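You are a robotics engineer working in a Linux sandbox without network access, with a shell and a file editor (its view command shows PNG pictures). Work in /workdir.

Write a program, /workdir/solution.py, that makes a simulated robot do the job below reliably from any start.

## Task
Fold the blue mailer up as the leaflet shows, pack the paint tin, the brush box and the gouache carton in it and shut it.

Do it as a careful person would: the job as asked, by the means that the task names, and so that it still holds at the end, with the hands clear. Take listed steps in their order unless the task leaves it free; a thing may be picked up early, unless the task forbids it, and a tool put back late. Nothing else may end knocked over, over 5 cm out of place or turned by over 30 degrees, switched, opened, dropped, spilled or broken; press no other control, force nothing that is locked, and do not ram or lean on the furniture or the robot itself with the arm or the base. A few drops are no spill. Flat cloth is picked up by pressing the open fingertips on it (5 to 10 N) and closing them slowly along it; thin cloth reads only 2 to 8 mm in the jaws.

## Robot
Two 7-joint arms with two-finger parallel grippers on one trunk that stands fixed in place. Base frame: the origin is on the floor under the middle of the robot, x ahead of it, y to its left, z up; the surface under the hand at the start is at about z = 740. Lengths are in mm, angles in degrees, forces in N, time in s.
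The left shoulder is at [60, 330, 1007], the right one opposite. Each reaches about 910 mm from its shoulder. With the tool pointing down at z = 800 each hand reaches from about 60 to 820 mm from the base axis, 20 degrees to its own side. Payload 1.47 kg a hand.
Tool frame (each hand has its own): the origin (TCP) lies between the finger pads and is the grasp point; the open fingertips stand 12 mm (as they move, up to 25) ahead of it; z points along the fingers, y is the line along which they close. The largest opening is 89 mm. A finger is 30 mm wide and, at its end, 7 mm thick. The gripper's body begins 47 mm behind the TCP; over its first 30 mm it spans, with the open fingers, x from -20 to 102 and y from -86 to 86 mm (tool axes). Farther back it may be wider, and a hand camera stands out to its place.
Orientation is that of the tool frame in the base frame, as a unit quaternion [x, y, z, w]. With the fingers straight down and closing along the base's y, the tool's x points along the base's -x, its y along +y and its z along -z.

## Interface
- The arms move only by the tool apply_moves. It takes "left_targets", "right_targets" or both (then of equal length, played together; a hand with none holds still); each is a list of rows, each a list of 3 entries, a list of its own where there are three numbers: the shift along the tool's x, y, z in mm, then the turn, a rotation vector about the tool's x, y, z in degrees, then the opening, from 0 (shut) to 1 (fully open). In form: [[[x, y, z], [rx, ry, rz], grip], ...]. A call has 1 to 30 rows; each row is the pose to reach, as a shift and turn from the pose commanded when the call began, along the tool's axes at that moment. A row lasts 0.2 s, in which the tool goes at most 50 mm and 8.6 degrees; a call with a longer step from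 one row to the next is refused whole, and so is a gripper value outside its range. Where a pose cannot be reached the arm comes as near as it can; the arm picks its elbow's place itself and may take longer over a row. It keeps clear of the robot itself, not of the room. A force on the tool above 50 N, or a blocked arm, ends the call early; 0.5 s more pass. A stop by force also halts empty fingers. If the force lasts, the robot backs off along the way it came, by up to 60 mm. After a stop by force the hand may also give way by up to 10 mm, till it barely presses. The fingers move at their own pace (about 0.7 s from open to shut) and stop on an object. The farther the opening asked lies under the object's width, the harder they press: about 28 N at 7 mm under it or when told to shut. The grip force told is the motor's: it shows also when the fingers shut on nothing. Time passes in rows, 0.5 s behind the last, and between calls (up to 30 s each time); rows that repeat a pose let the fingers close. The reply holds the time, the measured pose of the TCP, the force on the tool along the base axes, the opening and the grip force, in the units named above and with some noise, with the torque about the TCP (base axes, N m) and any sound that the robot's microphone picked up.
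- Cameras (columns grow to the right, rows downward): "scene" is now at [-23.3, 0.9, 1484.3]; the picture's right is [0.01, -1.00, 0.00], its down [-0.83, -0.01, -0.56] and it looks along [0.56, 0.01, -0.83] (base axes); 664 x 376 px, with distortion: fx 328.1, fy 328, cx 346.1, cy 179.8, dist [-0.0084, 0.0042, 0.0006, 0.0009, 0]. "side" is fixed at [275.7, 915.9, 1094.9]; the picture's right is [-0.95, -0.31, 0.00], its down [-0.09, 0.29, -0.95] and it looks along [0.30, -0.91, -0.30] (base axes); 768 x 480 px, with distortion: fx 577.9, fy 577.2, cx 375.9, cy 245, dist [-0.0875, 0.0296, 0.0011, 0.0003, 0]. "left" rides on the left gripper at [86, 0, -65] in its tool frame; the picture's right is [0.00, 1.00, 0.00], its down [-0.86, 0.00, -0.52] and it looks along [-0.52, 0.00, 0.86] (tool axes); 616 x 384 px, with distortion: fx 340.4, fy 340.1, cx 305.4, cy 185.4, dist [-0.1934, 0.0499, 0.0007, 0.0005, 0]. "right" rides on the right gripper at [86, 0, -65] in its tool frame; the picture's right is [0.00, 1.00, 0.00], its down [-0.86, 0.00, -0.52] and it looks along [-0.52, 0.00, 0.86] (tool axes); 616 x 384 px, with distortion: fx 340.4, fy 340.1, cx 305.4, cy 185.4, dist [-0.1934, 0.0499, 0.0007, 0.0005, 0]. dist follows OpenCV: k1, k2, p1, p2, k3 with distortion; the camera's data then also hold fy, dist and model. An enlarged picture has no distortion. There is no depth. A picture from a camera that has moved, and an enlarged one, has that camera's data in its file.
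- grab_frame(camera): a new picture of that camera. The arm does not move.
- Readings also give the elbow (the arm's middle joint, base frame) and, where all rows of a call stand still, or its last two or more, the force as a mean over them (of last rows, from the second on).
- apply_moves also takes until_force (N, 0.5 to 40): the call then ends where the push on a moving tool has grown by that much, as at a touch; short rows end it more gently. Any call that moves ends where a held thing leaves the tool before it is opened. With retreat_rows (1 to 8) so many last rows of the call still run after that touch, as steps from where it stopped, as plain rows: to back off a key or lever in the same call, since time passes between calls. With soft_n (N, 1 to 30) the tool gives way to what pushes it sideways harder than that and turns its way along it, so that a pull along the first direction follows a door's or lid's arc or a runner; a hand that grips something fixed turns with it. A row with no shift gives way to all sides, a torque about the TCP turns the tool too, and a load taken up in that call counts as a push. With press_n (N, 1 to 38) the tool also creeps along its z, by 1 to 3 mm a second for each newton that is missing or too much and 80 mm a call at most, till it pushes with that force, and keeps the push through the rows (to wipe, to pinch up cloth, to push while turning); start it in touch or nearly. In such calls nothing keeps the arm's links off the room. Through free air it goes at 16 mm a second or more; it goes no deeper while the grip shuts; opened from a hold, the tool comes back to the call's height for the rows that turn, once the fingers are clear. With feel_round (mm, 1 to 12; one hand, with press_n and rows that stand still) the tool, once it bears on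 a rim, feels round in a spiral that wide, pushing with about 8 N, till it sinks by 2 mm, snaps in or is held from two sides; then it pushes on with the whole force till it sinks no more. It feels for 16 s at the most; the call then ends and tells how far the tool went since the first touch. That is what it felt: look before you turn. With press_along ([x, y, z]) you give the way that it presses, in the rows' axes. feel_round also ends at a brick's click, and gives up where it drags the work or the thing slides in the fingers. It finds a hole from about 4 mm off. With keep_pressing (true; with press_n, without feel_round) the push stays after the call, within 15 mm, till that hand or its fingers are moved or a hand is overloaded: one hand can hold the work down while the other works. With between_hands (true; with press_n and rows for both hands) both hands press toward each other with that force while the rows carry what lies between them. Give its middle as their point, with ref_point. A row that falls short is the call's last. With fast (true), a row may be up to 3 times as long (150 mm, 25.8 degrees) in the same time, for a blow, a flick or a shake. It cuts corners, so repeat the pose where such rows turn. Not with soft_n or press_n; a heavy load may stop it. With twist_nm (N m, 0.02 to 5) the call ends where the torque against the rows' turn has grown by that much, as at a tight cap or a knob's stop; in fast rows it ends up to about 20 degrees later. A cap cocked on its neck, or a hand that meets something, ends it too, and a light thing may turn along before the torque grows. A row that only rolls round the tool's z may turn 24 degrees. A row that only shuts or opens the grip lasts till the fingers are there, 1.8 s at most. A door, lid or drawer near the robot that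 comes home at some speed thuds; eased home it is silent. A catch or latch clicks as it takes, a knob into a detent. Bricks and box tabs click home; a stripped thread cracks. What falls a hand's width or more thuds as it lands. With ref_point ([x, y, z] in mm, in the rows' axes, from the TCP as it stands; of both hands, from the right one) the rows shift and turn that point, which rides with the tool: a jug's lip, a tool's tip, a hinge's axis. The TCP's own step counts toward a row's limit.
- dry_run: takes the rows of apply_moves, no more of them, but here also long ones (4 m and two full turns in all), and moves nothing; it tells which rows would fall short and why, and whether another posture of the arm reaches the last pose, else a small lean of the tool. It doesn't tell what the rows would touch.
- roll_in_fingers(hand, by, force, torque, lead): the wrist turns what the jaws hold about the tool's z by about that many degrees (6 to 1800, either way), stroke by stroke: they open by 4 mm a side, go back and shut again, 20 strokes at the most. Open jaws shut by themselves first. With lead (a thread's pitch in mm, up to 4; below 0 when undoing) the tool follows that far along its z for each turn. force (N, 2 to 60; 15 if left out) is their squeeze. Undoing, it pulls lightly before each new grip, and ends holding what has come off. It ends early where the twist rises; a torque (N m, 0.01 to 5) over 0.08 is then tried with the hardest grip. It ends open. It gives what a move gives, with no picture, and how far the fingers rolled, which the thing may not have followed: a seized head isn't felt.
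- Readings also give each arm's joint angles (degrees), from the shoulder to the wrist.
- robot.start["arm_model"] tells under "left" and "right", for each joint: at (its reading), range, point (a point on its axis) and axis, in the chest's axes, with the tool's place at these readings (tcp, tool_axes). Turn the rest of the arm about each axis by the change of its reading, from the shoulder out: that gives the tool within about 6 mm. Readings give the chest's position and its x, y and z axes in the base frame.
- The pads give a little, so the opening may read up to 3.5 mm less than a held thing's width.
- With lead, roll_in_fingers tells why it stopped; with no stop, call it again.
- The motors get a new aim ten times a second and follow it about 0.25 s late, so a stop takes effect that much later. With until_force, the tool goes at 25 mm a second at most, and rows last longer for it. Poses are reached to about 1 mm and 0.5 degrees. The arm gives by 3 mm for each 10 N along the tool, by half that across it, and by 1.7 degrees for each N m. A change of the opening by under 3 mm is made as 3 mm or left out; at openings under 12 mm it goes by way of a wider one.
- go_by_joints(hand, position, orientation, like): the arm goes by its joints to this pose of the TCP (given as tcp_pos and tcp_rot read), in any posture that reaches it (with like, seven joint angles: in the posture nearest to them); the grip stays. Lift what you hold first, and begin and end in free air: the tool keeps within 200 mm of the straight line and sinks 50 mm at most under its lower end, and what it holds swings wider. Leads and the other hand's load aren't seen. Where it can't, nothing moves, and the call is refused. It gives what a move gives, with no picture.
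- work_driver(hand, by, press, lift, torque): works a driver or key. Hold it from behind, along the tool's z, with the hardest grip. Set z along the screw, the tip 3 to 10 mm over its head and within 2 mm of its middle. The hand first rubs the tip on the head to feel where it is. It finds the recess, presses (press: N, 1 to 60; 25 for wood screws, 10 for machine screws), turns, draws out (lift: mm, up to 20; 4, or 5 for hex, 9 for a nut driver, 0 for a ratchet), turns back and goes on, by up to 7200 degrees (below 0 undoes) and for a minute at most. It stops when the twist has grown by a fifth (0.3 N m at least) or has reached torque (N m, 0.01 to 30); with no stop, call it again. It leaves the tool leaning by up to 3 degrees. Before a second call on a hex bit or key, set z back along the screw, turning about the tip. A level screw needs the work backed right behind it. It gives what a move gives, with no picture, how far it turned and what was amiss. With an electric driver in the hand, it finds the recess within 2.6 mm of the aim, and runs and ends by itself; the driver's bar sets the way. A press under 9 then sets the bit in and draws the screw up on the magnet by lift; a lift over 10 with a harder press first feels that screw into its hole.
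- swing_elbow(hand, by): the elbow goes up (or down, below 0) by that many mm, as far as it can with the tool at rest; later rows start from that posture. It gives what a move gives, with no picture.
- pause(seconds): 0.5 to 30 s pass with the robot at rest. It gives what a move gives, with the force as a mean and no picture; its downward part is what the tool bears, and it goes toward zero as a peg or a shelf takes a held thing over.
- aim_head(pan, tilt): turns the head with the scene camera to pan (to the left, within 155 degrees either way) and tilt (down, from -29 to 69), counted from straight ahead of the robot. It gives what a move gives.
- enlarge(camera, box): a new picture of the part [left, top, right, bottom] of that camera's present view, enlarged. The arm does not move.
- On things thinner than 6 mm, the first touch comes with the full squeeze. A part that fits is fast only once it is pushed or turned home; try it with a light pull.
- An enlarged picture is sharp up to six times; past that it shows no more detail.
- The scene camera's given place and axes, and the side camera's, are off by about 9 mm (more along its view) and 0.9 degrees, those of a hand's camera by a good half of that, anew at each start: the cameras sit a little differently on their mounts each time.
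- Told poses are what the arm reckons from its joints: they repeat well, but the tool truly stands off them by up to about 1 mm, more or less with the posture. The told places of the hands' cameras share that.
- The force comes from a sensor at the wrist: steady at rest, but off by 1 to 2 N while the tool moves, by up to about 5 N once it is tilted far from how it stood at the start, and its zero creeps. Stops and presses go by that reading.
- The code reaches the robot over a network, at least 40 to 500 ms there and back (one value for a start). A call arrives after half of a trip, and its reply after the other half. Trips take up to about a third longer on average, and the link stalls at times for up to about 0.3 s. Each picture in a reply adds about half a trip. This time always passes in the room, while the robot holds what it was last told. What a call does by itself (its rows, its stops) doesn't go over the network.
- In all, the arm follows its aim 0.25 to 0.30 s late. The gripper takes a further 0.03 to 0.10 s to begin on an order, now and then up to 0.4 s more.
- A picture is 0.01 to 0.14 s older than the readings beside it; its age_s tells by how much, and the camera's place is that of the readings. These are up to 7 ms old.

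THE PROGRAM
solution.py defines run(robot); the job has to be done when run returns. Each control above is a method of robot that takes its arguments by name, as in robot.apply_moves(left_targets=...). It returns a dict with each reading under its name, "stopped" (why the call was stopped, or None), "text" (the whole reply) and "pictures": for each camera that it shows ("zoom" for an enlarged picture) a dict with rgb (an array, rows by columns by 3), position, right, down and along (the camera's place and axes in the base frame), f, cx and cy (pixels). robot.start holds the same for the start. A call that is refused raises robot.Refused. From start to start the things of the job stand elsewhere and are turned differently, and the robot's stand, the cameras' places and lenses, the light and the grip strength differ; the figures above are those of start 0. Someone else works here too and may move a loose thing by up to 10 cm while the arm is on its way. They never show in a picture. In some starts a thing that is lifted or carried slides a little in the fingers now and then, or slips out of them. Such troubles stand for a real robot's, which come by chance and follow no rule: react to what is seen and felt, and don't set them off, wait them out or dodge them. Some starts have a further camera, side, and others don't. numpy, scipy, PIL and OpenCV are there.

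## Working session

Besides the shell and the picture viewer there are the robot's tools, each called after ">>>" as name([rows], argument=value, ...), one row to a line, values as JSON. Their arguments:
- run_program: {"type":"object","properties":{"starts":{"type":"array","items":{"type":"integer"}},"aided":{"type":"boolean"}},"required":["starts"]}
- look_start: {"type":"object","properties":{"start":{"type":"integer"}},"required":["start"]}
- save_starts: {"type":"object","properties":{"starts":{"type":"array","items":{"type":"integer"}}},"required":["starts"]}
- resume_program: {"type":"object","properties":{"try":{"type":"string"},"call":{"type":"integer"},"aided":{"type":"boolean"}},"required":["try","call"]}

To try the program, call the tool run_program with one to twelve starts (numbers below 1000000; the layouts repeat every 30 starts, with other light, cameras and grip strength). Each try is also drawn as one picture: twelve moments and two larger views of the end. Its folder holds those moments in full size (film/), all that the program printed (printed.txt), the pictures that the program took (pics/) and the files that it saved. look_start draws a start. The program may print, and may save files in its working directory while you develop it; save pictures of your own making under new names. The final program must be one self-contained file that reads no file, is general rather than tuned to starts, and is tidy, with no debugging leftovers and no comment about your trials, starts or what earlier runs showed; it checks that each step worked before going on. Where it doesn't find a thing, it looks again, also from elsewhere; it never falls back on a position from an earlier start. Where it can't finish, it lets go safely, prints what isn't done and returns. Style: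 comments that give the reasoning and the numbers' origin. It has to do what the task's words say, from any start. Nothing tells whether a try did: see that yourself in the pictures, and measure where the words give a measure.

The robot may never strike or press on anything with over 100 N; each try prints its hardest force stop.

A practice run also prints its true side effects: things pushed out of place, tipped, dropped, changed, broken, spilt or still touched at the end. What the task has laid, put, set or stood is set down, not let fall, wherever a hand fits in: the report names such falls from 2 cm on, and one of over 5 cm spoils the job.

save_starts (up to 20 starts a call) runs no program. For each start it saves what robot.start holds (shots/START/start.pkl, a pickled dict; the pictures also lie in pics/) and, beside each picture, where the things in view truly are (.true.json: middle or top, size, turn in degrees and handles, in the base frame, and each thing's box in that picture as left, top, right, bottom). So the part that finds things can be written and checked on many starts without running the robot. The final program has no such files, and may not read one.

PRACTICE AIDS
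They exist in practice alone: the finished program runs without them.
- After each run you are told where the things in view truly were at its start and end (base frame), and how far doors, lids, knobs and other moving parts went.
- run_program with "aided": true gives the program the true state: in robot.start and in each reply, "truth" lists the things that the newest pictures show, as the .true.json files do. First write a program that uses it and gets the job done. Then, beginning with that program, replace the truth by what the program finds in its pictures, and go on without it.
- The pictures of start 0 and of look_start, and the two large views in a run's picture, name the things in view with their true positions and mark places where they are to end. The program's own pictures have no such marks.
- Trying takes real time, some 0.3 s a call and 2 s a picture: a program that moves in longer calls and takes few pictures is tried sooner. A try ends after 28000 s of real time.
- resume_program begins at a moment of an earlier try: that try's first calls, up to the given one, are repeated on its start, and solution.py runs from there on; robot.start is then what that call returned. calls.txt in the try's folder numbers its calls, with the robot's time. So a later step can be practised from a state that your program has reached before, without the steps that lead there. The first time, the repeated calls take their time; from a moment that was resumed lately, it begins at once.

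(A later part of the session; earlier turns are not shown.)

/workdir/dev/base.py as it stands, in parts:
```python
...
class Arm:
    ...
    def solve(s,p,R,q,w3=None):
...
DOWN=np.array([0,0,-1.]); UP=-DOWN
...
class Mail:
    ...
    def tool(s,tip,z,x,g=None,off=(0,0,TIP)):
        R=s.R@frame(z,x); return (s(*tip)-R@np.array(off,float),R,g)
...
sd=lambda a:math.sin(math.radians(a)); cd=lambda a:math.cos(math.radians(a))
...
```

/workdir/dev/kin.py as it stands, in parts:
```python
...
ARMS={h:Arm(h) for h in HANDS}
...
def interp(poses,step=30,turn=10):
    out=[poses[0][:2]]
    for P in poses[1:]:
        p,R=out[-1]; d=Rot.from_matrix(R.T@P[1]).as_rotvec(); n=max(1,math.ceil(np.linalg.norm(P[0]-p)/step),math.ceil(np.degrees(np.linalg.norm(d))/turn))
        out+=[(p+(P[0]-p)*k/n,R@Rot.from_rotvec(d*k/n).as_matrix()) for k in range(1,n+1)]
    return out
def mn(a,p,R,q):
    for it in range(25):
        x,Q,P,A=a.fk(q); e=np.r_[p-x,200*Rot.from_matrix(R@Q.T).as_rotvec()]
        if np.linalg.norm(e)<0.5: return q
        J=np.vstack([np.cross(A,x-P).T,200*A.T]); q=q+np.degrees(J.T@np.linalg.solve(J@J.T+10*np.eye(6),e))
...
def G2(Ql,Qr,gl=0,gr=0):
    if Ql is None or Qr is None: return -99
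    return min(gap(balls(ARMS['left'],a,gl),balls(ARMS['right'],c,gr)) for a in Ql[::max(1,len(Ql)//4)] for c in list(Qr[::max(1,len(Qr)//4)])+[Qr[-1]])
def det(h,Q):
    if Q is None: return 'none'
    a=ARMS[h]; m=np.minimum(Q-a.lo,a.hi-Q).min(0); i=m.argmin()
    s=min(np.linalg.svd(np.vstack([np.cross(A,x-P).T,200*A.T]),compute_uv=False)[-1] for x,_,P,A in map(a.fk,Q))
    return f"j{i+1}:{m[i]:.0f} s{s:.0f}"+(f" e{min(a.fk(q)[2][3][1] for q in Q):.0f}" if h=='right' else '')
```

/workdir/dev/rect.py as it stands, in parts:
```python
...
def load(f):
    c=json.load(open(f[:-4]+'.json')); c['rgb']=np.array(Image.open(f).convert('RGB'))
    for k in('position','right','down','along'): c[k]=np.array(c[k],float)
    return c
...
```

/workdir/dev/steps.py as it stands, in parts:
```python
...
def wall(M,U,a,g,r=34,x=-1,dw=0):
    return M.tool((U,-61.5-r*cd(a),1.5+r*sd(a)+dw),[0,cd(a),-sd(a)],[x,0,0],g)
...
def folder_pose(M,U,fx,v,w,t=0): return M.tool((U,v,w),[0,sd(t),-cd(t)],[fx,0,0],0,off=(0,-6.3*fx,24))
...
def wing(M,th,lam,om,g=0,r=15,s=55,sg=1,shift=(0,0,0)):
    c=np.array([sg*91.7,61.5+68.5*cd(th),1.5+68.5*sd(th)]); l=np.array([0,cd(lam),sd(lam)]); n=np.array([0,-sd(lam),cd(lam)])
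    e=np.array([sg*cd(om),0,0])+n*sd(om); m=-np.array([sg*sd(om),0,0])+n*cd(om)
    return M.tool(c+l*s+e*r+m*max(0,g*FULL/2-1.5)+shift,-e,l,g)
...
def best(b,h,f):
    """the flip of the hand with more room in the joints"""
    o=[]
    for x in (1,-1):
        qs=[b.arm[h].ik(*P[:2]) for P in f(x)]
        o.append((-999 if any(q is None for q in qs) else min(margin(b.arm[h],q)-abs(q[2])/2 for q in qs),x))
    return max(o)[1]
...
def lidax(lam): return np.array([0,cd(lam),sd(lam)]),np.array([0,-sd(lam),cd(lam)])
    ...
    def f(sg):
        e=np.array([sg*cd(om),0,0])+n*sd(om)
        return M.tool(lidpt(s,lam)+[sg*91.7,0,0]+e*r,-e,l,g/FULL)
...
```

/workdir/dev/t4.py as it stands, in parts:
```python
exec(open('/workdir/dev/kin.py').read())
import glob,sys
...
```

```bash
cd /workdir; cat >> dev/kin.py <<'E'
def starts(h,P):
    a=ARMS[h]; p,R=P[:2]; d=p-a.pt[0]; j1=np.degrees(np.arctan2(d[1],d[0]))*a.ax[0][2]; out=[]
    for seed in ([j1,0,0,100,0,70,0],[j1,20,0,100,90,70,0],[j1,20,0,100,-90,70,0],[j1,20,0,100,0,-30,0]):
        q=a.solve(p,R,seed,w3=0)
        if q is not None and all(abs(q-o).max()>10 for o in out): out.append(q)
    return out
def track(h,poses):
    a=ARMS[h]; best=None; W=interp(poses,45,15)
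    for q in starts(h,poses[0]):
        Q=[]
        for p,R in W:
            q=mn(a,p,R,q)
            if q is None: break
            Q.append(q)
        if q is None: continue
        Q=np.array(Q); m=mg(h,Q)
        if best is None or m>best[0]: best=(m,Q)
    return None if best is None else best[1]
def mg(h,Q):
    if Q is None: return -99
    a=ARMS[h]; return min(np.minimum(Q-a.lo,a.hi-Q).min(),Q[:,3].min()-25)
E
cat > dev/t5.py <<'E'
exec(open('/workdir/dev/kin.py').read())
import itertools
X=(370,430,490)
print('FRONT')
for yaw,y in itertools.product((-30,-45,-60,-75),(200,260)):
    res=[]
    for U,fx,az in itertools.product((45,0),(1,-1),(0,90,180,270)):
        r=[]
        for x in X:
            M=Mail((x,y),yaw); Hp=lambda w: M.tool((U,35,w),DOWN,[sd(az),cd(az),0],0)
            qh=track('left',[Hp(90),Hp(3)]); qf=track('right',[folder_pose(M,U,fx,*c) for c in ((-150,90,0),(-138,0,0),(-90,50,15),(-56,60,35))])
            r.append((mg('left',qh),mg('right',qf),-99 if qh is None or qf is None else G2(qh[-1:],qf)))
        r=np.min(r,0); res.append((round(r.min()),U,fx,az,list(r.round())))
    print(yaw,y,*[str(t).replace('np.float64','') for t in sorted(res,reverse=True)[:2]])
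print('BACK')
for yaw,y in itertools.product((-50,-65,-80,-95),(220,280)):
    o=f'{yaw} {y}'
    for fx in (1,-1):
        o+=f" R{fx}:"+str(round(min(mg('right',track('right',[wall(M,45,72,0,130,fx),wall(M,45,72,0,40,fx),wall(M,45,60,0,46,fx,dw=60),wall(M,45,95,0,46,fx),wall(M,45,57,0,46,fx)])) for M in [Mail((x,y),yaw) for x in X])))
    for fx in (1,-1):
      o+=f' | L{fx}'
      for x in X:
        M=Mail((x,y),yaw); F=np.diag([fx,fx,1])
        P=lambda th: wing(M,th,np.interp(th,[0,40,110,158],[0,85,90,112]),np.interp(th,[15,45],[40,0]),sg=-1)
        L=track('left',[(p[0],p[1]@F) for p in [wing(M,0,0,40,0.45,sg=-1,shift=(-90,0,80)),wing(M,0,0,40,0.45,sg=-1)]+[P(t) for t in range(0,159,15)]+[wing(M,90,76,-25,sg=-1)]])
        o+=' ['+det('left',L)+']'
    print(o)
E
time python3 dev/t5.py
```

```text
FRONT
-30 200 (32, 45, 1, 90, [(35.0), (41.0), (32.0)]) (32, 45, -1, 90, [(35.0), (41.0), (32.0)])
-30 260 (31, 45, 1, 90, [(32.0), (51.0), (31.0)]) (31, 45, -1, 90, [(32.0), (51.0), (31.0)])
-45 200 (23, 45, 1, 90, [(36.0), (35.0), (23.0)]) (23, 45, 1, 0, [(36.0), (35.0), (23.0)])
-45 260 (15, 45, 1, 270, [(28.0), (39.0), (15.0)]) (15, 45, 1, 90, [(32.0), (39.0), (15.0)])
-60 200 (8, 45, -1, 270, [(32.0), (46.0), (8.0)]) (8, 45, -1, 90, [(36.0), (46.0), (8.0)])
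-60 260 (4, 45, -1, 270, [(32.0), (57.0), (4.0)]) (3, 45, 1, 270, [(32.0), (3.0), (4.0)])
-75 200 (0, 45, -1, 270, [(36.0), (52.0), (0.0)]) (0, 45, -1, 90, [(36.0), (52.0), (0.0)])
-75 260 (-5, 45, -1, 270, [(31.0), (63.0), (-5.0)]) (-5, 45, -1, 90, [(31.0), (63.0), (-5.0)])
BACK
-50 220 R1:25 R-1:41 | L1 [j6:7 s45] [j6:4 s42] [j6:3 s37] | L-1 [j4:16 s78] [j4:20 s74] [j4:26 s70]
-50 280 R1:23 R-1:26 | L1 [j6:4 s48] [j6:2 s41] [j6:1 s34] | L-1 [j4:24 s84] [j4:28 s79] [j4:33 s74]
-65 220 R1:-12 R-1:49 | L1 [j6:2 s48] [j6:-1 s43] [j6:-7 s41] | L-1 [j4:29 s84] [j4:35 s80] [j7:36 s76]
-65 280 R1:-4 R-1:31 | L1 [j6:-5 s58] [j6:-9 s54] [j7:-8 s80] | L-1 [j4:38 s90] [j7:41 s85] [j7:36 s80]
-80 220 R1:-22 R-1:55 | L1 [j6:-9 s61] [j7:-8 s87] [j7:-2 s69] | L-1 [j4:43 s90] [j7:39 s87] [j7:33 s69]
-80 280 R1:-16 R-1:34 | L1 [j7:-9 s91] [j7:-4 s79] [j7:2 s50] | L-1 [j7:44 s91] [j7:39 s79] [j7:33 s50]
-95 220 R1:-29 R-1:56 | L1 [j7:-5 s85] [j7:1 s59] [none] | L-1 [j7:43 s84] [j7:37 s59] [none]
-95 280 R1:-25 R-1:34 | L1 [j7:-2 s76] [j7:4 s33] [none] | L-1 [j7:44 s76] [j2:36 s33] [none]
real	0m16.070s
user	0m16.089s
sys	0m0.064s
```

```bash
cd /workdir; cat > dev/t5.py <<'E'
exec(open('/workdir/dev/kin.py').read())
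import itertools
X=(380,490)
def wg(M,th,lam,om,gam,fx,r=15,s=55,sg=-1,shift=(0,0,0)):
    c=np.array([sg*91.7,61.5+68.5*cd(th),1.5+68.5*sd(th)]); l,n=lidax(lam)
    e=np.array([sg*cd(om),0,0])+n*sd(om)
    return M.tool(c+l*s+e*r+shift,-(e*cd(gam)+l*sd(gam)),fx*(l*cd(gam)-e*sd(gam)))
res=[]
for yaw,y,gam,fx in itertools.product((-50,-65,-80,-95),(240,),(-15,0,15,30,45),(1,-1)):
    o=[];d=''
    for x in X:
        M=Mail((x,y),yaw)
        P=lambda th: wg(M,th,np.interp(th,[0,40,110,158],[0,85,90,105]),np.interp(th,[15,45],[40,0]),gam,fx)
        L=track('left',[wg(M,0,0,40,gam,fx,shift=(-90,0,80)),wg(M,0,0,40,gam,fx)]+[P(t) for t in range(0,159,15)]+[wg(M,90,76,-25,gam,fx)])
        o.append(mg('left',L)); d+=' ['+det('left',L)+']'
    res.append((round(min(o)),yaw,y,gam,fx,d))
for r in sorted(res,reverse=True)[:26]: print(r)
E
time python3 dev/t5.py
```

```text
(39, -80, 240, -15, -1, ' [j4:41 s87] [j2:41 s65]')
(34, -80, 240, 0, -1, ' [j7:45 s91] [j7:34 s64]')
(33, -65, 240, 0, -1, ' [j4:33 s86] [j7:38 s77]')
(29, -65, 240, -15, -1, ' [j4:29 s81] [j4:46 s75]')
(23, -65, 240, 15, -1, ' [j4:23 s89] [j7:29 s76]')
(19, -50, 240, 0, -1, ' [j4:19 s79] [j4:29 s71]')
(19, -80, 240, 15, -1, ' [j7:38 s80] [j7:24 s31]')
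(16, -50, 240, -15, -1, ' [j4:16 s75] [j4:32 s69]')
(14, -65, 240, 30, -1, ' [j4:14 s85] [j7:22 s46]')
(13, -50, 240, 15, 1, ' [j6:17 s53] [j6:13 s46]')
(8, -50, 240, 15, -1, ' [j4:8 s72] [j4:20 s74]')
(4, -50, 240, 30, 1, ' [j6:4 s65] [j7:8 s81]')
(4, -65, 240, 30, 1, ' [j7:4 s85] [j7:9 s46]')
(3, -50, 240, 0, 1, ' [j6:7 s45] [j6:3 s37]')
(1, -65, 240, 15, 1, ' [j6:5 s62] [j7:1 s76]')
(-1, -80, 240, 15, 1, ' [j7:-1 s80] [j7:8 s31]')
(-3, -50, 240, 30, -1, ' [j4:-3 s46] [j4:14 s81]')
(-5, -65, 240, 0, 1, ' [j6:-0 s50] [j7:-5 s77]')
(-5, -80, 240, 0, 1, ' [j7:-5 s91] [j7:5 s64]')
(-8, -80, 240, -15, 1, ' [j7:-8 s87] [j7:3 s65]')
(-11, -65, 240, -15, 1, ' [j6:-11 s50] [j7:-10 s75]')
(-13, -50, 240, 45, 1, ' [j4:-13 s20] [j4:13 s56]')
(-13, -50, 240, 45, -1, ' [j4:-13 s20] [j4:13 s56]')
(-18, -50, 240, -15, 1, ' [j6:-10 s47] [j6:-18 s43]')
(-99, -65, 240, 45, 1, ' [j4:6 s66] [none]')
(-99, -65, 240, 45, -1, ' [j4:6 s66] [none]')
real	0m3.475s
user	0m3.395s
sys	0m0.099s
```

```bash
cd /workdir; ls runs/003_start0/pics runs/005_start4/pics runs/006_start2/pics | tr '\n' ' '; echo; cat runs/006_start2/pics/$(ls runs/006_start2/pics | grep -v 000 | grep 'json' | grep -v true | head -1); python3 - <<'E'
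import pickle
d=pickle.load(open('/workdir/shots/0/start.pkl','rb'))
print([k for k in d]); print({k:(v if k!='rgb' else v.shape) for k,v in d['pictures']['left'].items()})
E
```

```text
runs/003_start0/pics: 000_left.json 000_left.png 000_right.json 000_right.png 000_scene.json 000_scene.png 000_side.json 000_side.png 001_zoom.json 001_zoom.png 002_zoom.json 002_zoom.png 003_zoom.json 003_zoom.png 004_zoom.json 004_zoom.png  runs/005_start4/pics: 000_left.json 000_left.png 000_right.json 000_right.png 000_scene.json 000_scene.png 000_side.json 000_side.png 003_left.json 003_left.png 005_zoom.json 005_zoom.png 006_zoom.json 006_zoom.png 007_zoom.json 007_zoom.png 008_zoom.json 008_zoom.png 009_zoom.json 009_zoom.png 010_zoom.json 010_zoom.png 011_zoom.json 011_zoom.png 012_zoom.json 012_zoom.png 013_zoom.json 013_zoom.png  runs/006_start2/pics: 000_left.json 000_left.png 000_right.json 000_right.png 000_scene.json 000_scene.png 000_side.json 000_side.png 021_zoom.json 021_zoom.png 
{"position": [255.6, 880.8, 1084.6], "right": [-0.9675, -0.2527, 0.0], "down": [-0.0706, 0.2704, -0.9601], "along": [0.2426, -0.929, -0.2795], "f": 1526.2, "cx": 200.8, "cy": 84.2, "age_s": 0.082}['stopped', 'text', 'time_s', 'left_tcp_pos', 'left_tcp_rot', 'left_force', 'left_moment', 'left_opening', 'left_grip_force', 'left_joint angles', 'left_elbow', 'right_tcp_pos', 'right_tcp_rot', 'right_force', 'right_moment', 'right_opening', 'right_grip_force', 'right_joint angles', 'right_elbow', 'chest position', 'chest axes', 'head pan, tilt', 'pictures', 'arm_model']
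{'position': array([ 343.1,  173.2, 1090.2]), 'right': array([-1.e-03,  1.e+00,  6.e-04]), 'down': array([8.552e-01, 6.000e-04, 5.183e-01]), 'along': array([ 0.5183,  0.001 , -0.8552]), 'f': 340.4, 'cx': 305.4, 'cy': 185.4, 'fy': 340.1, 'dist': array([-0.1934,  0.0499,  0.0007,  0.0005,  0.    ]), 'model': 'radial', 'age_s': 0.026, 'rgb': (384, 616, 3)}
```

```bash
cd /workdir; python3 - <<'E'
import pickle,numpy as np
from scipy.spatial.transform import Rotation as Rot
for s in range(30):
    d=pickle.load(open(f'/workdir/shots/{s}/start.pkl','rb')); f=lambda k:' '.join(str(int(x)) for x in d[k])
    z=[round(float(Rot.from_quat(d[h+'_tcp_rot']).as_matrix()[2,2]),2) for h in('left','right')]
    print(s,'L',f('left_tcp_pos'),'|',f('left_joint angles'),'R',f('right_tcp_pos'),'|',f('right_joint angles'),'e',int(d['right_elbow'][1]),'' if z==[-1,-1] else z,'h',f('head pan, tilt'),np.round(d['pictures']['scene']['position']).astype(int) if s<4 else '',d['chest position'] if s<4 else '')
E
```

```text
0 L 430 172 1025 | 39 -15 -14 122 -4 72 -153 R 403 -225 1037 | 47 -26 -25 127 -11 76 -152 e -409  h 0 55 [ -23    1 1484] [0.1, -0.2, 1006.9]
1 L 447 118 1024 | 40 -7 -11 115 -1 71 -150 R 470 -283 1019 | 58 -18 -45 121 -13 72 -161 e -399  h -7 58 [ -28  -10 1480] [0.1, -0.2, 1007.0]
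2 L 384 76 1065 | 46 -13 -7 114 -1 78 -140 R 375 -269 1083 | 73 -45 -40 124 -27 93 -139 e -515  h -11 59 [ -29  -15 1480] [-0.1, -0.1, 1007.2]
3 L 402 228 1049 | 43 -25 -21 126 -9 78 -154 R 438 -148 1023 | 56 -13 -28 119 -6 72 -149 e -361  h 12 38 [  -8   20 1510] [-0.1, 0.1, 1007.1]
4 L 422 188 1072 | 37 -17 -13 117 -4 80 -154 R 429 -173 1078 | 43 -16 -17 114 -4 81 -152 e -364  h 8 53  
5 L 407 218 1069 | 40 -23 -18 121 -7 80 -155 R 416 -202 1044 | 27 -19 -6 123 -2 75 -158 e -358  h 1 51  
6 L 400 232 1038 | 48 -27 -26 128 -12 77 -152 R 431 -166 1027 | 45 -15 -19 121 -5 72 -151 e -362  h 3 55  
7 L 449 258 1066 | 67 -25 -45 116 -17 82 -153 R 433 -161 1056 | 48 -14 -21 116 -5 77 -150 e -363  h 2 55  
8 L 419 194 1013 | 38 -18 -15 127 -5 70 -154 R 541 -208 979 | -8 5 23 109 -2 66 -164 e -320  h 3 51  
9 L 415 204 1082 | 78 -30 -44 116 -21 86 -140 R 425 -181 1060 | 35 -16 -11 118 -3 77 -154 e -359  h -5 52  
10 L 424 185 1081 | 36 -17 -12 115 -3 81 -154 R 430 -168 1016 | 45 -14 -19 123 -5 71 -151 e -362  h 9 52  
11 L 419 195 1013 | 75 -27 -46 126 -20 74 -141 R 428 -175 1032 | 41 -16 -16 122 -4 73 -153 e -364  h -3 55  
12 L 381 261 1082 | 59 -36 -33 124 -19 88 -147 R 450 -110 1001 | 29 -5 0 117 0 68 -150 e -318  h 3 58  
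13 L 426 177 1011 | 38 -15 -14 125 -4 70 -153 R 526 -229 985 | -70 22 92 112 -23 70 -149 e -416  h 4 52  
14 L 515 410 980 | 64 65 -109 111 59 97 126 R 450 -103 995 | 30 -4 0 117 0 67 -150 e -315  h 13 59  
15 L 384 74 1077 | 46 -12 -7 112 -1 80 -140 R 362 -288 1081 | 51 -40 -29 127 -18 89 -151 e -466  h -7 58  
16 L 385 66 1063 | 40 -11 -1 113 0 78 -140 R 484 -347 1012 | 73 -28 -63 119 -26 75 -160 e -458  h -2 58  
17 L 584 270 1004 | 122 -34 -97 96 -34 80 -149 R 444 -128 1024 | 54 -9 -24 116 -4 72 -148 e -344  h 2 56  
18 L 436 154 1071 | 40 -12 -13 112 -2 79 -152 R 484 -274 1017 | 71 -18 -56 118 -16 72 -159 e -407  h 4 55  
19 L 409 215 1054 | 41 -23 -19 123 -7 78 -154 R 428 -172 1043 | 41 -15 -16 120 -4 75 -153 e -362  h 1 49  
20 L 389 37 1082 | 36 -7 4 106 0 81 -138 R 375 -270 1082 | 73 -46 -40 124 -27 93 -138 e -515  h -13 61  
21 L 488 65 976 | 10 6 22 108 -2 65 -146 R 301 -249 973 | 54 -51 -27 152 -22 77 -138 e -508  h -16 59  
22 L 411 212 1081 | 53 -24 -27 118 -10 83 -150 R 585 -244 985 | -13 12 25 99 -5 69 -166 e -334  h 11 53  
23 L 519 204 974 | 116 -42 -81 111 -43 79 -132 R 370 -126 1073 | 35 -20 -2 120 0 80 -146 e -364  h 10 61  
24 L 433 163 1025 | 80 -21 -48 120 -16 74 -141 R 415 -205 1076 | 28 -20 -7 118 -2 81 -158 e -360  h 10 56  
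25 L 423 187 1054 | 26 -17 -4 120 -1 77 -157 R 372 -120 1076 | 40 -19 -5 118 -2 81 -144 e -367  h 0 54  
26 L 549 188 981 | 126 -35 -92 103 -36 77 -137 R 480 -220 998 | 72 -13 -53 119 -11 68 -155 e -379  h 7 56  
27 L 385 256 1080 | 78 -45 -43 122 -29 93 -136 R 382 -86 1061 | 45 -14 -7 116 -1 78 -141 e -352  h 10 57  
28 L 543 249 1004 | -60 58 105 102 -56 96 -131 R 441 -138 1063 | 83 -16 -49 111 -12 79 -142 e -386  h 2 57  
29 L 436 153 1020 | 46 -12 -19 120 -4 71 -151 R 441 -139 1066 | 56 -11 -26 111 -5 78 -148 e -354  h 0 54  
```

```bash
cd /workdir; ls; ls dev; wc -l dev/*.py; cat dev/base.py
```

```text
dev
pics
runs
shots
solution.py
start0
view
base.py
e1.py
e10.py
e11.py
e12.py
e2.py
e3.py
e4.py
e5.py
e6.py
e7.py
e8.py
e9.py
fitk.py
kin.py
lay.py
mk.sh
mont.py
out.sh
rect.py
steps.py
summ.py
t1.py
t2.py
t3.py
t4.py
t5.py
  155 dev/base.py
   23 dev/e1.py
   11 dev/e10.py
    5 dev/e11.py
   10 dev/e12.py
   15 dev/e2.py
   26 dev/e3.py
   15 dev/e4.py
   16 dev/e5.py
   14 dev/e6.py
   13 dev/e7.py
    9 dev/e8.py
   10 dev/e9.py
   12 dev/fitk.py
   75 dev/kin.py
    6 dev/lay.py
   11 dev/mont.py
   17 dev/rect.py
  206 dev/steps.py
   12 dev/summ.py
    7 dev/t1.py
   19 dev/t2.py
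   12 dev/t3.py
   17 dev/t4.py
   17 dev/t5.py
  733 total
import numpy as np, json, pickle, math, cv2
from scipy.spatial.transform import Rotation as Rot
from PIL import Image
np.set_printoptions(precision=1, suppress=True, linewidth=160)
HANDS=('left','right')
def unit(v):
    v=np.asarray(v,float); return v/np.linalg.norm(v)
def rot(axis,deg): return Rot.from_rotvec(unit(axis)*np.radians(deg)).as_matrix()
def frame(z,x):
    z=unit(z); x=np.asarray(x,float); x=unit(x-z*(x@z)); return np.column_stack([x,np.cross(z,x),z])
def rv(R): return np.degrees(Rot.from_matrix(R).as_rotvec())
ARM_MODEL={'left': {'at': [39.3, -15.33, -14.47, 122.71, -4.05, 72.09, -153.37], 'range': [[-175.0, 175.0], [-116.0, 118.0], [-175.0, 175.0], [-3.0, 181.0], [-175.0, 175.0], [-95.0, 178.0], [-175.0, 175.0]], 'point': [[60.0, 330.0, 0.0], [60.0, 330.0, 0.0], [0.0, 379.1, 282.6], [46.3, 358.2, 296.0], [361.6, 206.7, 264.9], [361.6, 206.7, 264.9], [429.8, 172.7, 168.1]], 'axis': [[0.0, 0.0, -1.0], [0.6334, 0.7739, 0.0], [0.2046, -0.1675, -0.9644], [0.4268, 0.9019, -0.0661], [-0.8518, 0.4255, 0.3057], [0.4472, 0.8944, 0.0011], [-0.0022, -0.0002, 1.0]], 'slides': [False, False, False, False, False, False, False], 'tcp': [430.1, 172.7, 18.3], 'tool_axes': [[-1.0, -0.0012, -0.0022], [-0.0012, 1.0, 0.0002], [0.0022, 0.0002, -1.0]]}, 'right': {'at': [47.53, -26.19, -25.11, 127.88, -11.11, 76.37, -152.65], 'range': [[-175.0, 175.0], [-116.0, 118.0], [-175.0, 175.0], [-3.0, 181.0], [-175.0, 175.0], [-95.0, 178.0], [-175.0, 175.0]], 'point': [[60.0, -330.0, 0.0], [60.0, -330.0, 0.0], [-27.3, -425.4, 262.9], [17.9, -409.0, 283.9], [336.3, -261.0, 277.2], [336.3, -261.0, 277.2], [403.8, -226.0, 180.2]], 'axis': [[0.0, 0.0, 1.0], [-0.7377, 0.6752, 0.0], [-0.298, -0.3256, 0.8973], [-0.4109, 0.8922, 0.1873],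 [0.8631, 0.4469, -0.2354], [-0.4598, 0.888, 0.0], [0.0002, 0.0001, -1.0]], 'slides': [False, False, False, False, False, False, False], 'tcp': [403.8, -226.0, 30.4], 'tool_axes': [[-1.0, -0.0004, -0.0002], [-0.0004, 1.0, 0.0001], [0.0002, 0.0001, -1.0]]}}
class Arm:
    def __init__(s,h):
        m=ARM_MODEL[h]; s.at=np.array(m['at']); s.lo,s.hi=np.array(m['range']).T
        s.pt=np.array(m['point'])+[0,0,1007.]; s.ax=np.array([unit(a) for a in m['axis']]); s.tcp=np.array(m['tcp'])+[0,0,1007.]; s.R0=np.array(m['tool_axes']).T
    def fk(s,q):
        R=np.eye(3); t=np.zeros(3); P=[]; A=[]
        Rs=Rot.from_rotvec(s.ax*np.radians(q-s.at)[:,None]).as_matrix()
        for i in range(7):
            P.append(R@s.pt[i]+t); A.append(R@s.ax[i]); t=t+R@(s.pt[i]-Rs[i]@s.pt[i]); R=R@Rs[i]
        return R@s.tcp+t,R@s.R0,np.array(P),np.array(A)
    def solve(s,p,R,q,w3=None):
        q=np.array(q,float)
        for it in range(60):
            x,Q,P,A=s.fk(q); e=np.r_[p-x,200*Rot.from_matrix(R@Q.T).as_rotvec()]
            if np.linalg.norm(e)<0.5: return q
            J=np.vstack([np.cross(A,x-P).T,200*A.T])
            if w3 is not None: J[:,2]=0
            d=np.degrees(J.T@np.linalg.solve(J@J.T+100*np.eye(6),e)); q=q+d*min(1,25/abs(d).max())
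            q[6]=(q[6]+180)%360-180; q[:6]=np.clip(q,s.lo,s.hi)[:6]
        return None
    def ik(s,p,R):
        best=None
        for j3 in (0,-25,25,-50,50):
            d=p-s.pt[0]; j1=np.degrees(np.arctan2(d[1],d[0]))*s.ax[0][2]
            for seed in ([j1,0,j3,100,0,70,0],[j1,20,j3,100,80,80,0],[j1,20,j3,100,-80,80,0]):
                q=s.solve(p,R,seed,w3=0)
                if q is not None and q[5]>0: break
            if q is None: continue
            m=min((q-s.lo).min(),(s.hi-q).min()); c=abs(j3)*0.5+max(0,25-m)*2+max(0,-400-s.fk(q)[2][3][1])
            if best is None or c<best[0]: best=(c,q)
        return None if best is None else best[1]
LOG=[]
class Bot:
    def __init__(s,robot):
        s.r=robot; s.last=robot.start; s.cmd={}; s.grip={}; s.arm={}
        for h in HANDS:
            s.arm[h]=Arm(h); s.sync(h); s.grip[h]=min(1,s.last[h+'_opening']/88.8)
    def pose(s,h): return np.array(s.last[h+'_tcp_pos'],float),Rot.from_quat(s.last[h+'_tcp_rot']).as_matrix()
    def sync(s,h): s.cmd[h]=s.pose(h)
    def force(s,h): return np.array(s.last[h+'_force'])
    def rows(s,h,way,step,turn):
        p,R=s.cmd[h]; g=s.grip[h]; out=[]
        for w in way:
            q=p if w[0] is None else np.asarray(w[0],float); Q=R if w[1] is None else w[1]
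            if len(w)>2 and w[2] is not None: g=w[2]
            d=Rot.from_matrix(R.T@Q).as_rotvec()
            n=max(1,math.ceil(np.linalg.norm(q-p)/step-1e-6),math.ceil(np.degrees(np.linalg.norm(d))/turn-1e-6))
            out.append([n,p,R,q,d,g]); p,R=q,Q
        return out
    def move(s,left=None,right=None,step=40,turn=8,**kw):
        W={h:w for h,w in zip(HANDS,(left,right)) if w is not None}
        S={h:s.rows(h,w,step,turn) for h,w in W.items()}
        m=max(len(x) for x in S.values()); P={h:[] for h in S}
        for i in range(m):
            n=max(x[i][0] for x in S.values() if i<len(x))
            for h,x in S.items():
                if i<len(x):
                    _,p,R,q,d,g=x[i]
                    P[h]+=[(p+(q-p)*k/n,R@Rot.from_rotvec(d*k/n).as_matrix(),g) for k in range(1,n+1)]
                else: P[h]+=[P[h][-1]]*n
        N=len(next(iter(P.values())))
        a=-30
        while a+30<N:
            a+=30; args={}
            for h in P:
                p0,R0=s.cmd[h]
                args[h+'_targets']=[[[float(x) for x in R0.T@(p-p0)],[float(x) for x in rv(R0.T@R)],float(g)] for p,R,g in P[h][a:a+30]]
            q0={h:s.last[h+'_joint angles'] for h in P}
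            s.last=s.r.apply_moves(**args,**kw)
            if not s.last['stopped'] and 'press_n' not in kw:
                LOG.extend((h,q0[h],s.cmd[h],P[h][a:a+30],s.last[h+'_joint angles']) for h in P); pickle.dump(LOG,open('log.pkl','wb'))
            for h in P:
                p,R,g=P[h][min(a+30,N)-1]; s.cmd[h]=(p,R); s.grip[h]=g
            if s.last['stopped'] or 'press_n' in kw or 'soft_n' in kw:
                if s.last['stopped']: print('   STOP',s.last['stopped'][:200]) if 'as much as was asked' not in s.last['stopped'] else None
                for h in P: s.sync(h)
                if s.last['stopped'] and not any(k in s.last['stopped'] for k in ('as much as was asked','left the tool')): raise SystemExit
                if s.last['stopped'] and 'left the tool' in s.last['stopped']:
                    import re; a+=int(re.search(r'row (\d+)',s.last['stopped']).group(1))-1-30; a=min(a,N-31); s.notes(); continue
                if s.last['stopped']: s.notes(); break
            for h in P:
                e=np.linalg.norm(s.pose(h)[0]-s.cmd[h][0]); ea=np.linalg.norm(rv(s.pose(h)[1].T@s.cmd[h][1]))
                if e>30 or ea>8 or (h+' hand out of reach') in s.last['text']:
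                    print('   OFF',h,round(e),round(ea),[l for l in s.last['text'].split('\n') if not l.startswith(('left_','right_','chest','head','time'))],s.last[h+'_joint angles']); s.sync(h); raise SystemExit
            s.notes()
        return s.last
    def go(s,h,*way,**kw): return s.move(**{h:list(way)},**kw)
    def joints(s,h,p,R,like=None):
        if like is None: like=s.arm[h].ik(p,R)
        if like is None: print('NO IK',h,p); raise SystemExit
        kw={'like':[float(x) for x in like]}
        s.last=s.r.go_by_joints(hand=h,position=[float(x) for x in p],orientation=[float(x) for x in Rot.from_matrix(R).as_quat()],**kw)
        s.cmd[h]=(np.array(p,float),R); s.notes()
    def notes(s):
        for l in s.last['text'].split('\n'):
            if ('hardest press' in l and l!=getattr(s,'hp','')) or 'sound' in l or 'hear' in l or 'click' in l: print('   NOTE',l[:150],s.last['time_s'])
            if 'hardest press' in l: s.hp=l
    def press(s,h,n=15,along=None,rows=4):
        d=s.cmd[h][1].T@(DOWN if along is None else along)
        return s.go(h,*[(None,None)]*rows,press_n=n,keep_pressing=True,press_along=[float(x) for x in d])
    def truth(s): return {t['name'].replace('blue mailer ',''):t for t in s.last.get('truth',[])}
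    def angles(s):
        T=s.truth(); m=T.get('blue mailer')
        ab=lambda n:''.join(w[0] for w in n.split()).upper()
        return ' '.join(sorted(f"{ab(n)}={t['now']:.0f}" for n,t in T.items() if 'now' in t and abs(t['now'])>0.6))+(f" | {[int(x) for x in m['centre']]} {m['yaw']:.0f} t{m['tilt']}" if m else '')
    def zoom(s,cam,P,half):
        c=s.r.start['pictures'].get(cam) if cam in('side',) and cam in s.r.start.get('pictures',{}) else None
        if c is None: c=s.r.grab_frame(camera=cam)['pictures'][cam]
        d=np.asarray(P,float)-c['position']; z=d@c['along']; x=c['cx']+c['f']*(d@c['right'])/z; y=c['cy']+c['f']*(d@c['down'])/z
        H,W=c['rgb'].shape[:2]; w=min(half*c['f']/z,W/2); hh=w*H/W
        x=np.clip(x,w,W-w); y=np.clip(y,hh,H-hh)
        r=s.r.enlarge(camera=cam,box=[int(x-w),int(y-hh),int(x+w),int(y+hh)]); return r['pictures']['zoom']
DOWN=np.array([0,0,-1.]); UP=-DOWN

TIP=24.0
class Mail:
    def __init__(s,c,yaw): s.o=np.array([c[0],c[1],740.]); s.R=rot(UP,yaw); s.u,s.v=s.R[:,0],s.R[:,1]
    def __call__(s,u,v,w): return s.o+s.R@np.array([u,v,w],float)
    def inv(s,p): return s.R.T@(np.asarray(p)-s.o)
    def tool(s,tip,z,x,g=None,off=(0,0,TIP)):
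        R=s.R@frame(z,x); return (s(*tip)-R@np.array(off,float),R,g)
def mail(b):
    m=b.truth()['blue mailer']; return Mail(m['centre'],m['yaw'])
def tipof(b,M,h,off=(0,0,TIP)):
    p,R=b.pose(h); return M.inv(p+R@np.array(off,float))
def rep(b,M,tag=''):
    f=lambda x:','.join(f'{a:.0f}' for a in x)
    print(tag,'|',b.angles(),*[f"| {h[0]} {f(tipof(b,M,h))} F{f(M.R.T@b.force(h))}" for h in HANDS if np.linalg.norm(tipof(b,M,h))<300])
sd=lambda a:math.sin(math.radians(a)); cd=lambda a:math.cos(math.radians(a))
FULL=88.8
def tipz(g): return 12-42.04+math.sqrt(55**2-(g/2-8.9)**2)
S=(None,None)
def st(b,h): return f"g={b.last[h+'_opening']:.1f}/{b.last[h+'_grip_force']:.0f}N"
def balls(arm,q,g=0):
    p,R,P,A=arm.fk(q); out=[]
    bend=P[4]-A[4]*342.5*np.sign(A[4]@(P[4]-P[3])); top=P[6]-R[:,2]*110
    for a,c,r in ((P[0],P[2],62),(P[3]-A[3]*40,P[3]+A[3]*40,62),(P[3],bend,58),(bend,P[4],52),(P[4]-A[5]*40,P[4]+A[5]*40,52),(top,P[6],46)):
        n=int(np.linalg.norm(c-a)/40)+2; out+=[(*(a+(c-a)*t),r) for t in np.linspace(0,1,n)]
    k=36+g*32
    for x,y,z,r in ((0,0,-120,42),(0,-18,-80,38),(0,18,-80,38),(-36,0,-100,28),(0,k,-45,20),(0,-k,-45,20),(0,g*44+6,-12,18),(0,-g*44-6,-12,18),(0,g*44,10,16),(0,-g*44,10,16),(86,0,-65,25),(55,0,-70,22)):
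        out.append((*(p+R@[x,y,z]),r))
    return np.array(out)
def gap(A,B): return (np.linalg.norm(A[:,None,:3]-B[None,:,:3],axis=2)-A[:,None,3]-B[None,:,3]).min()
```

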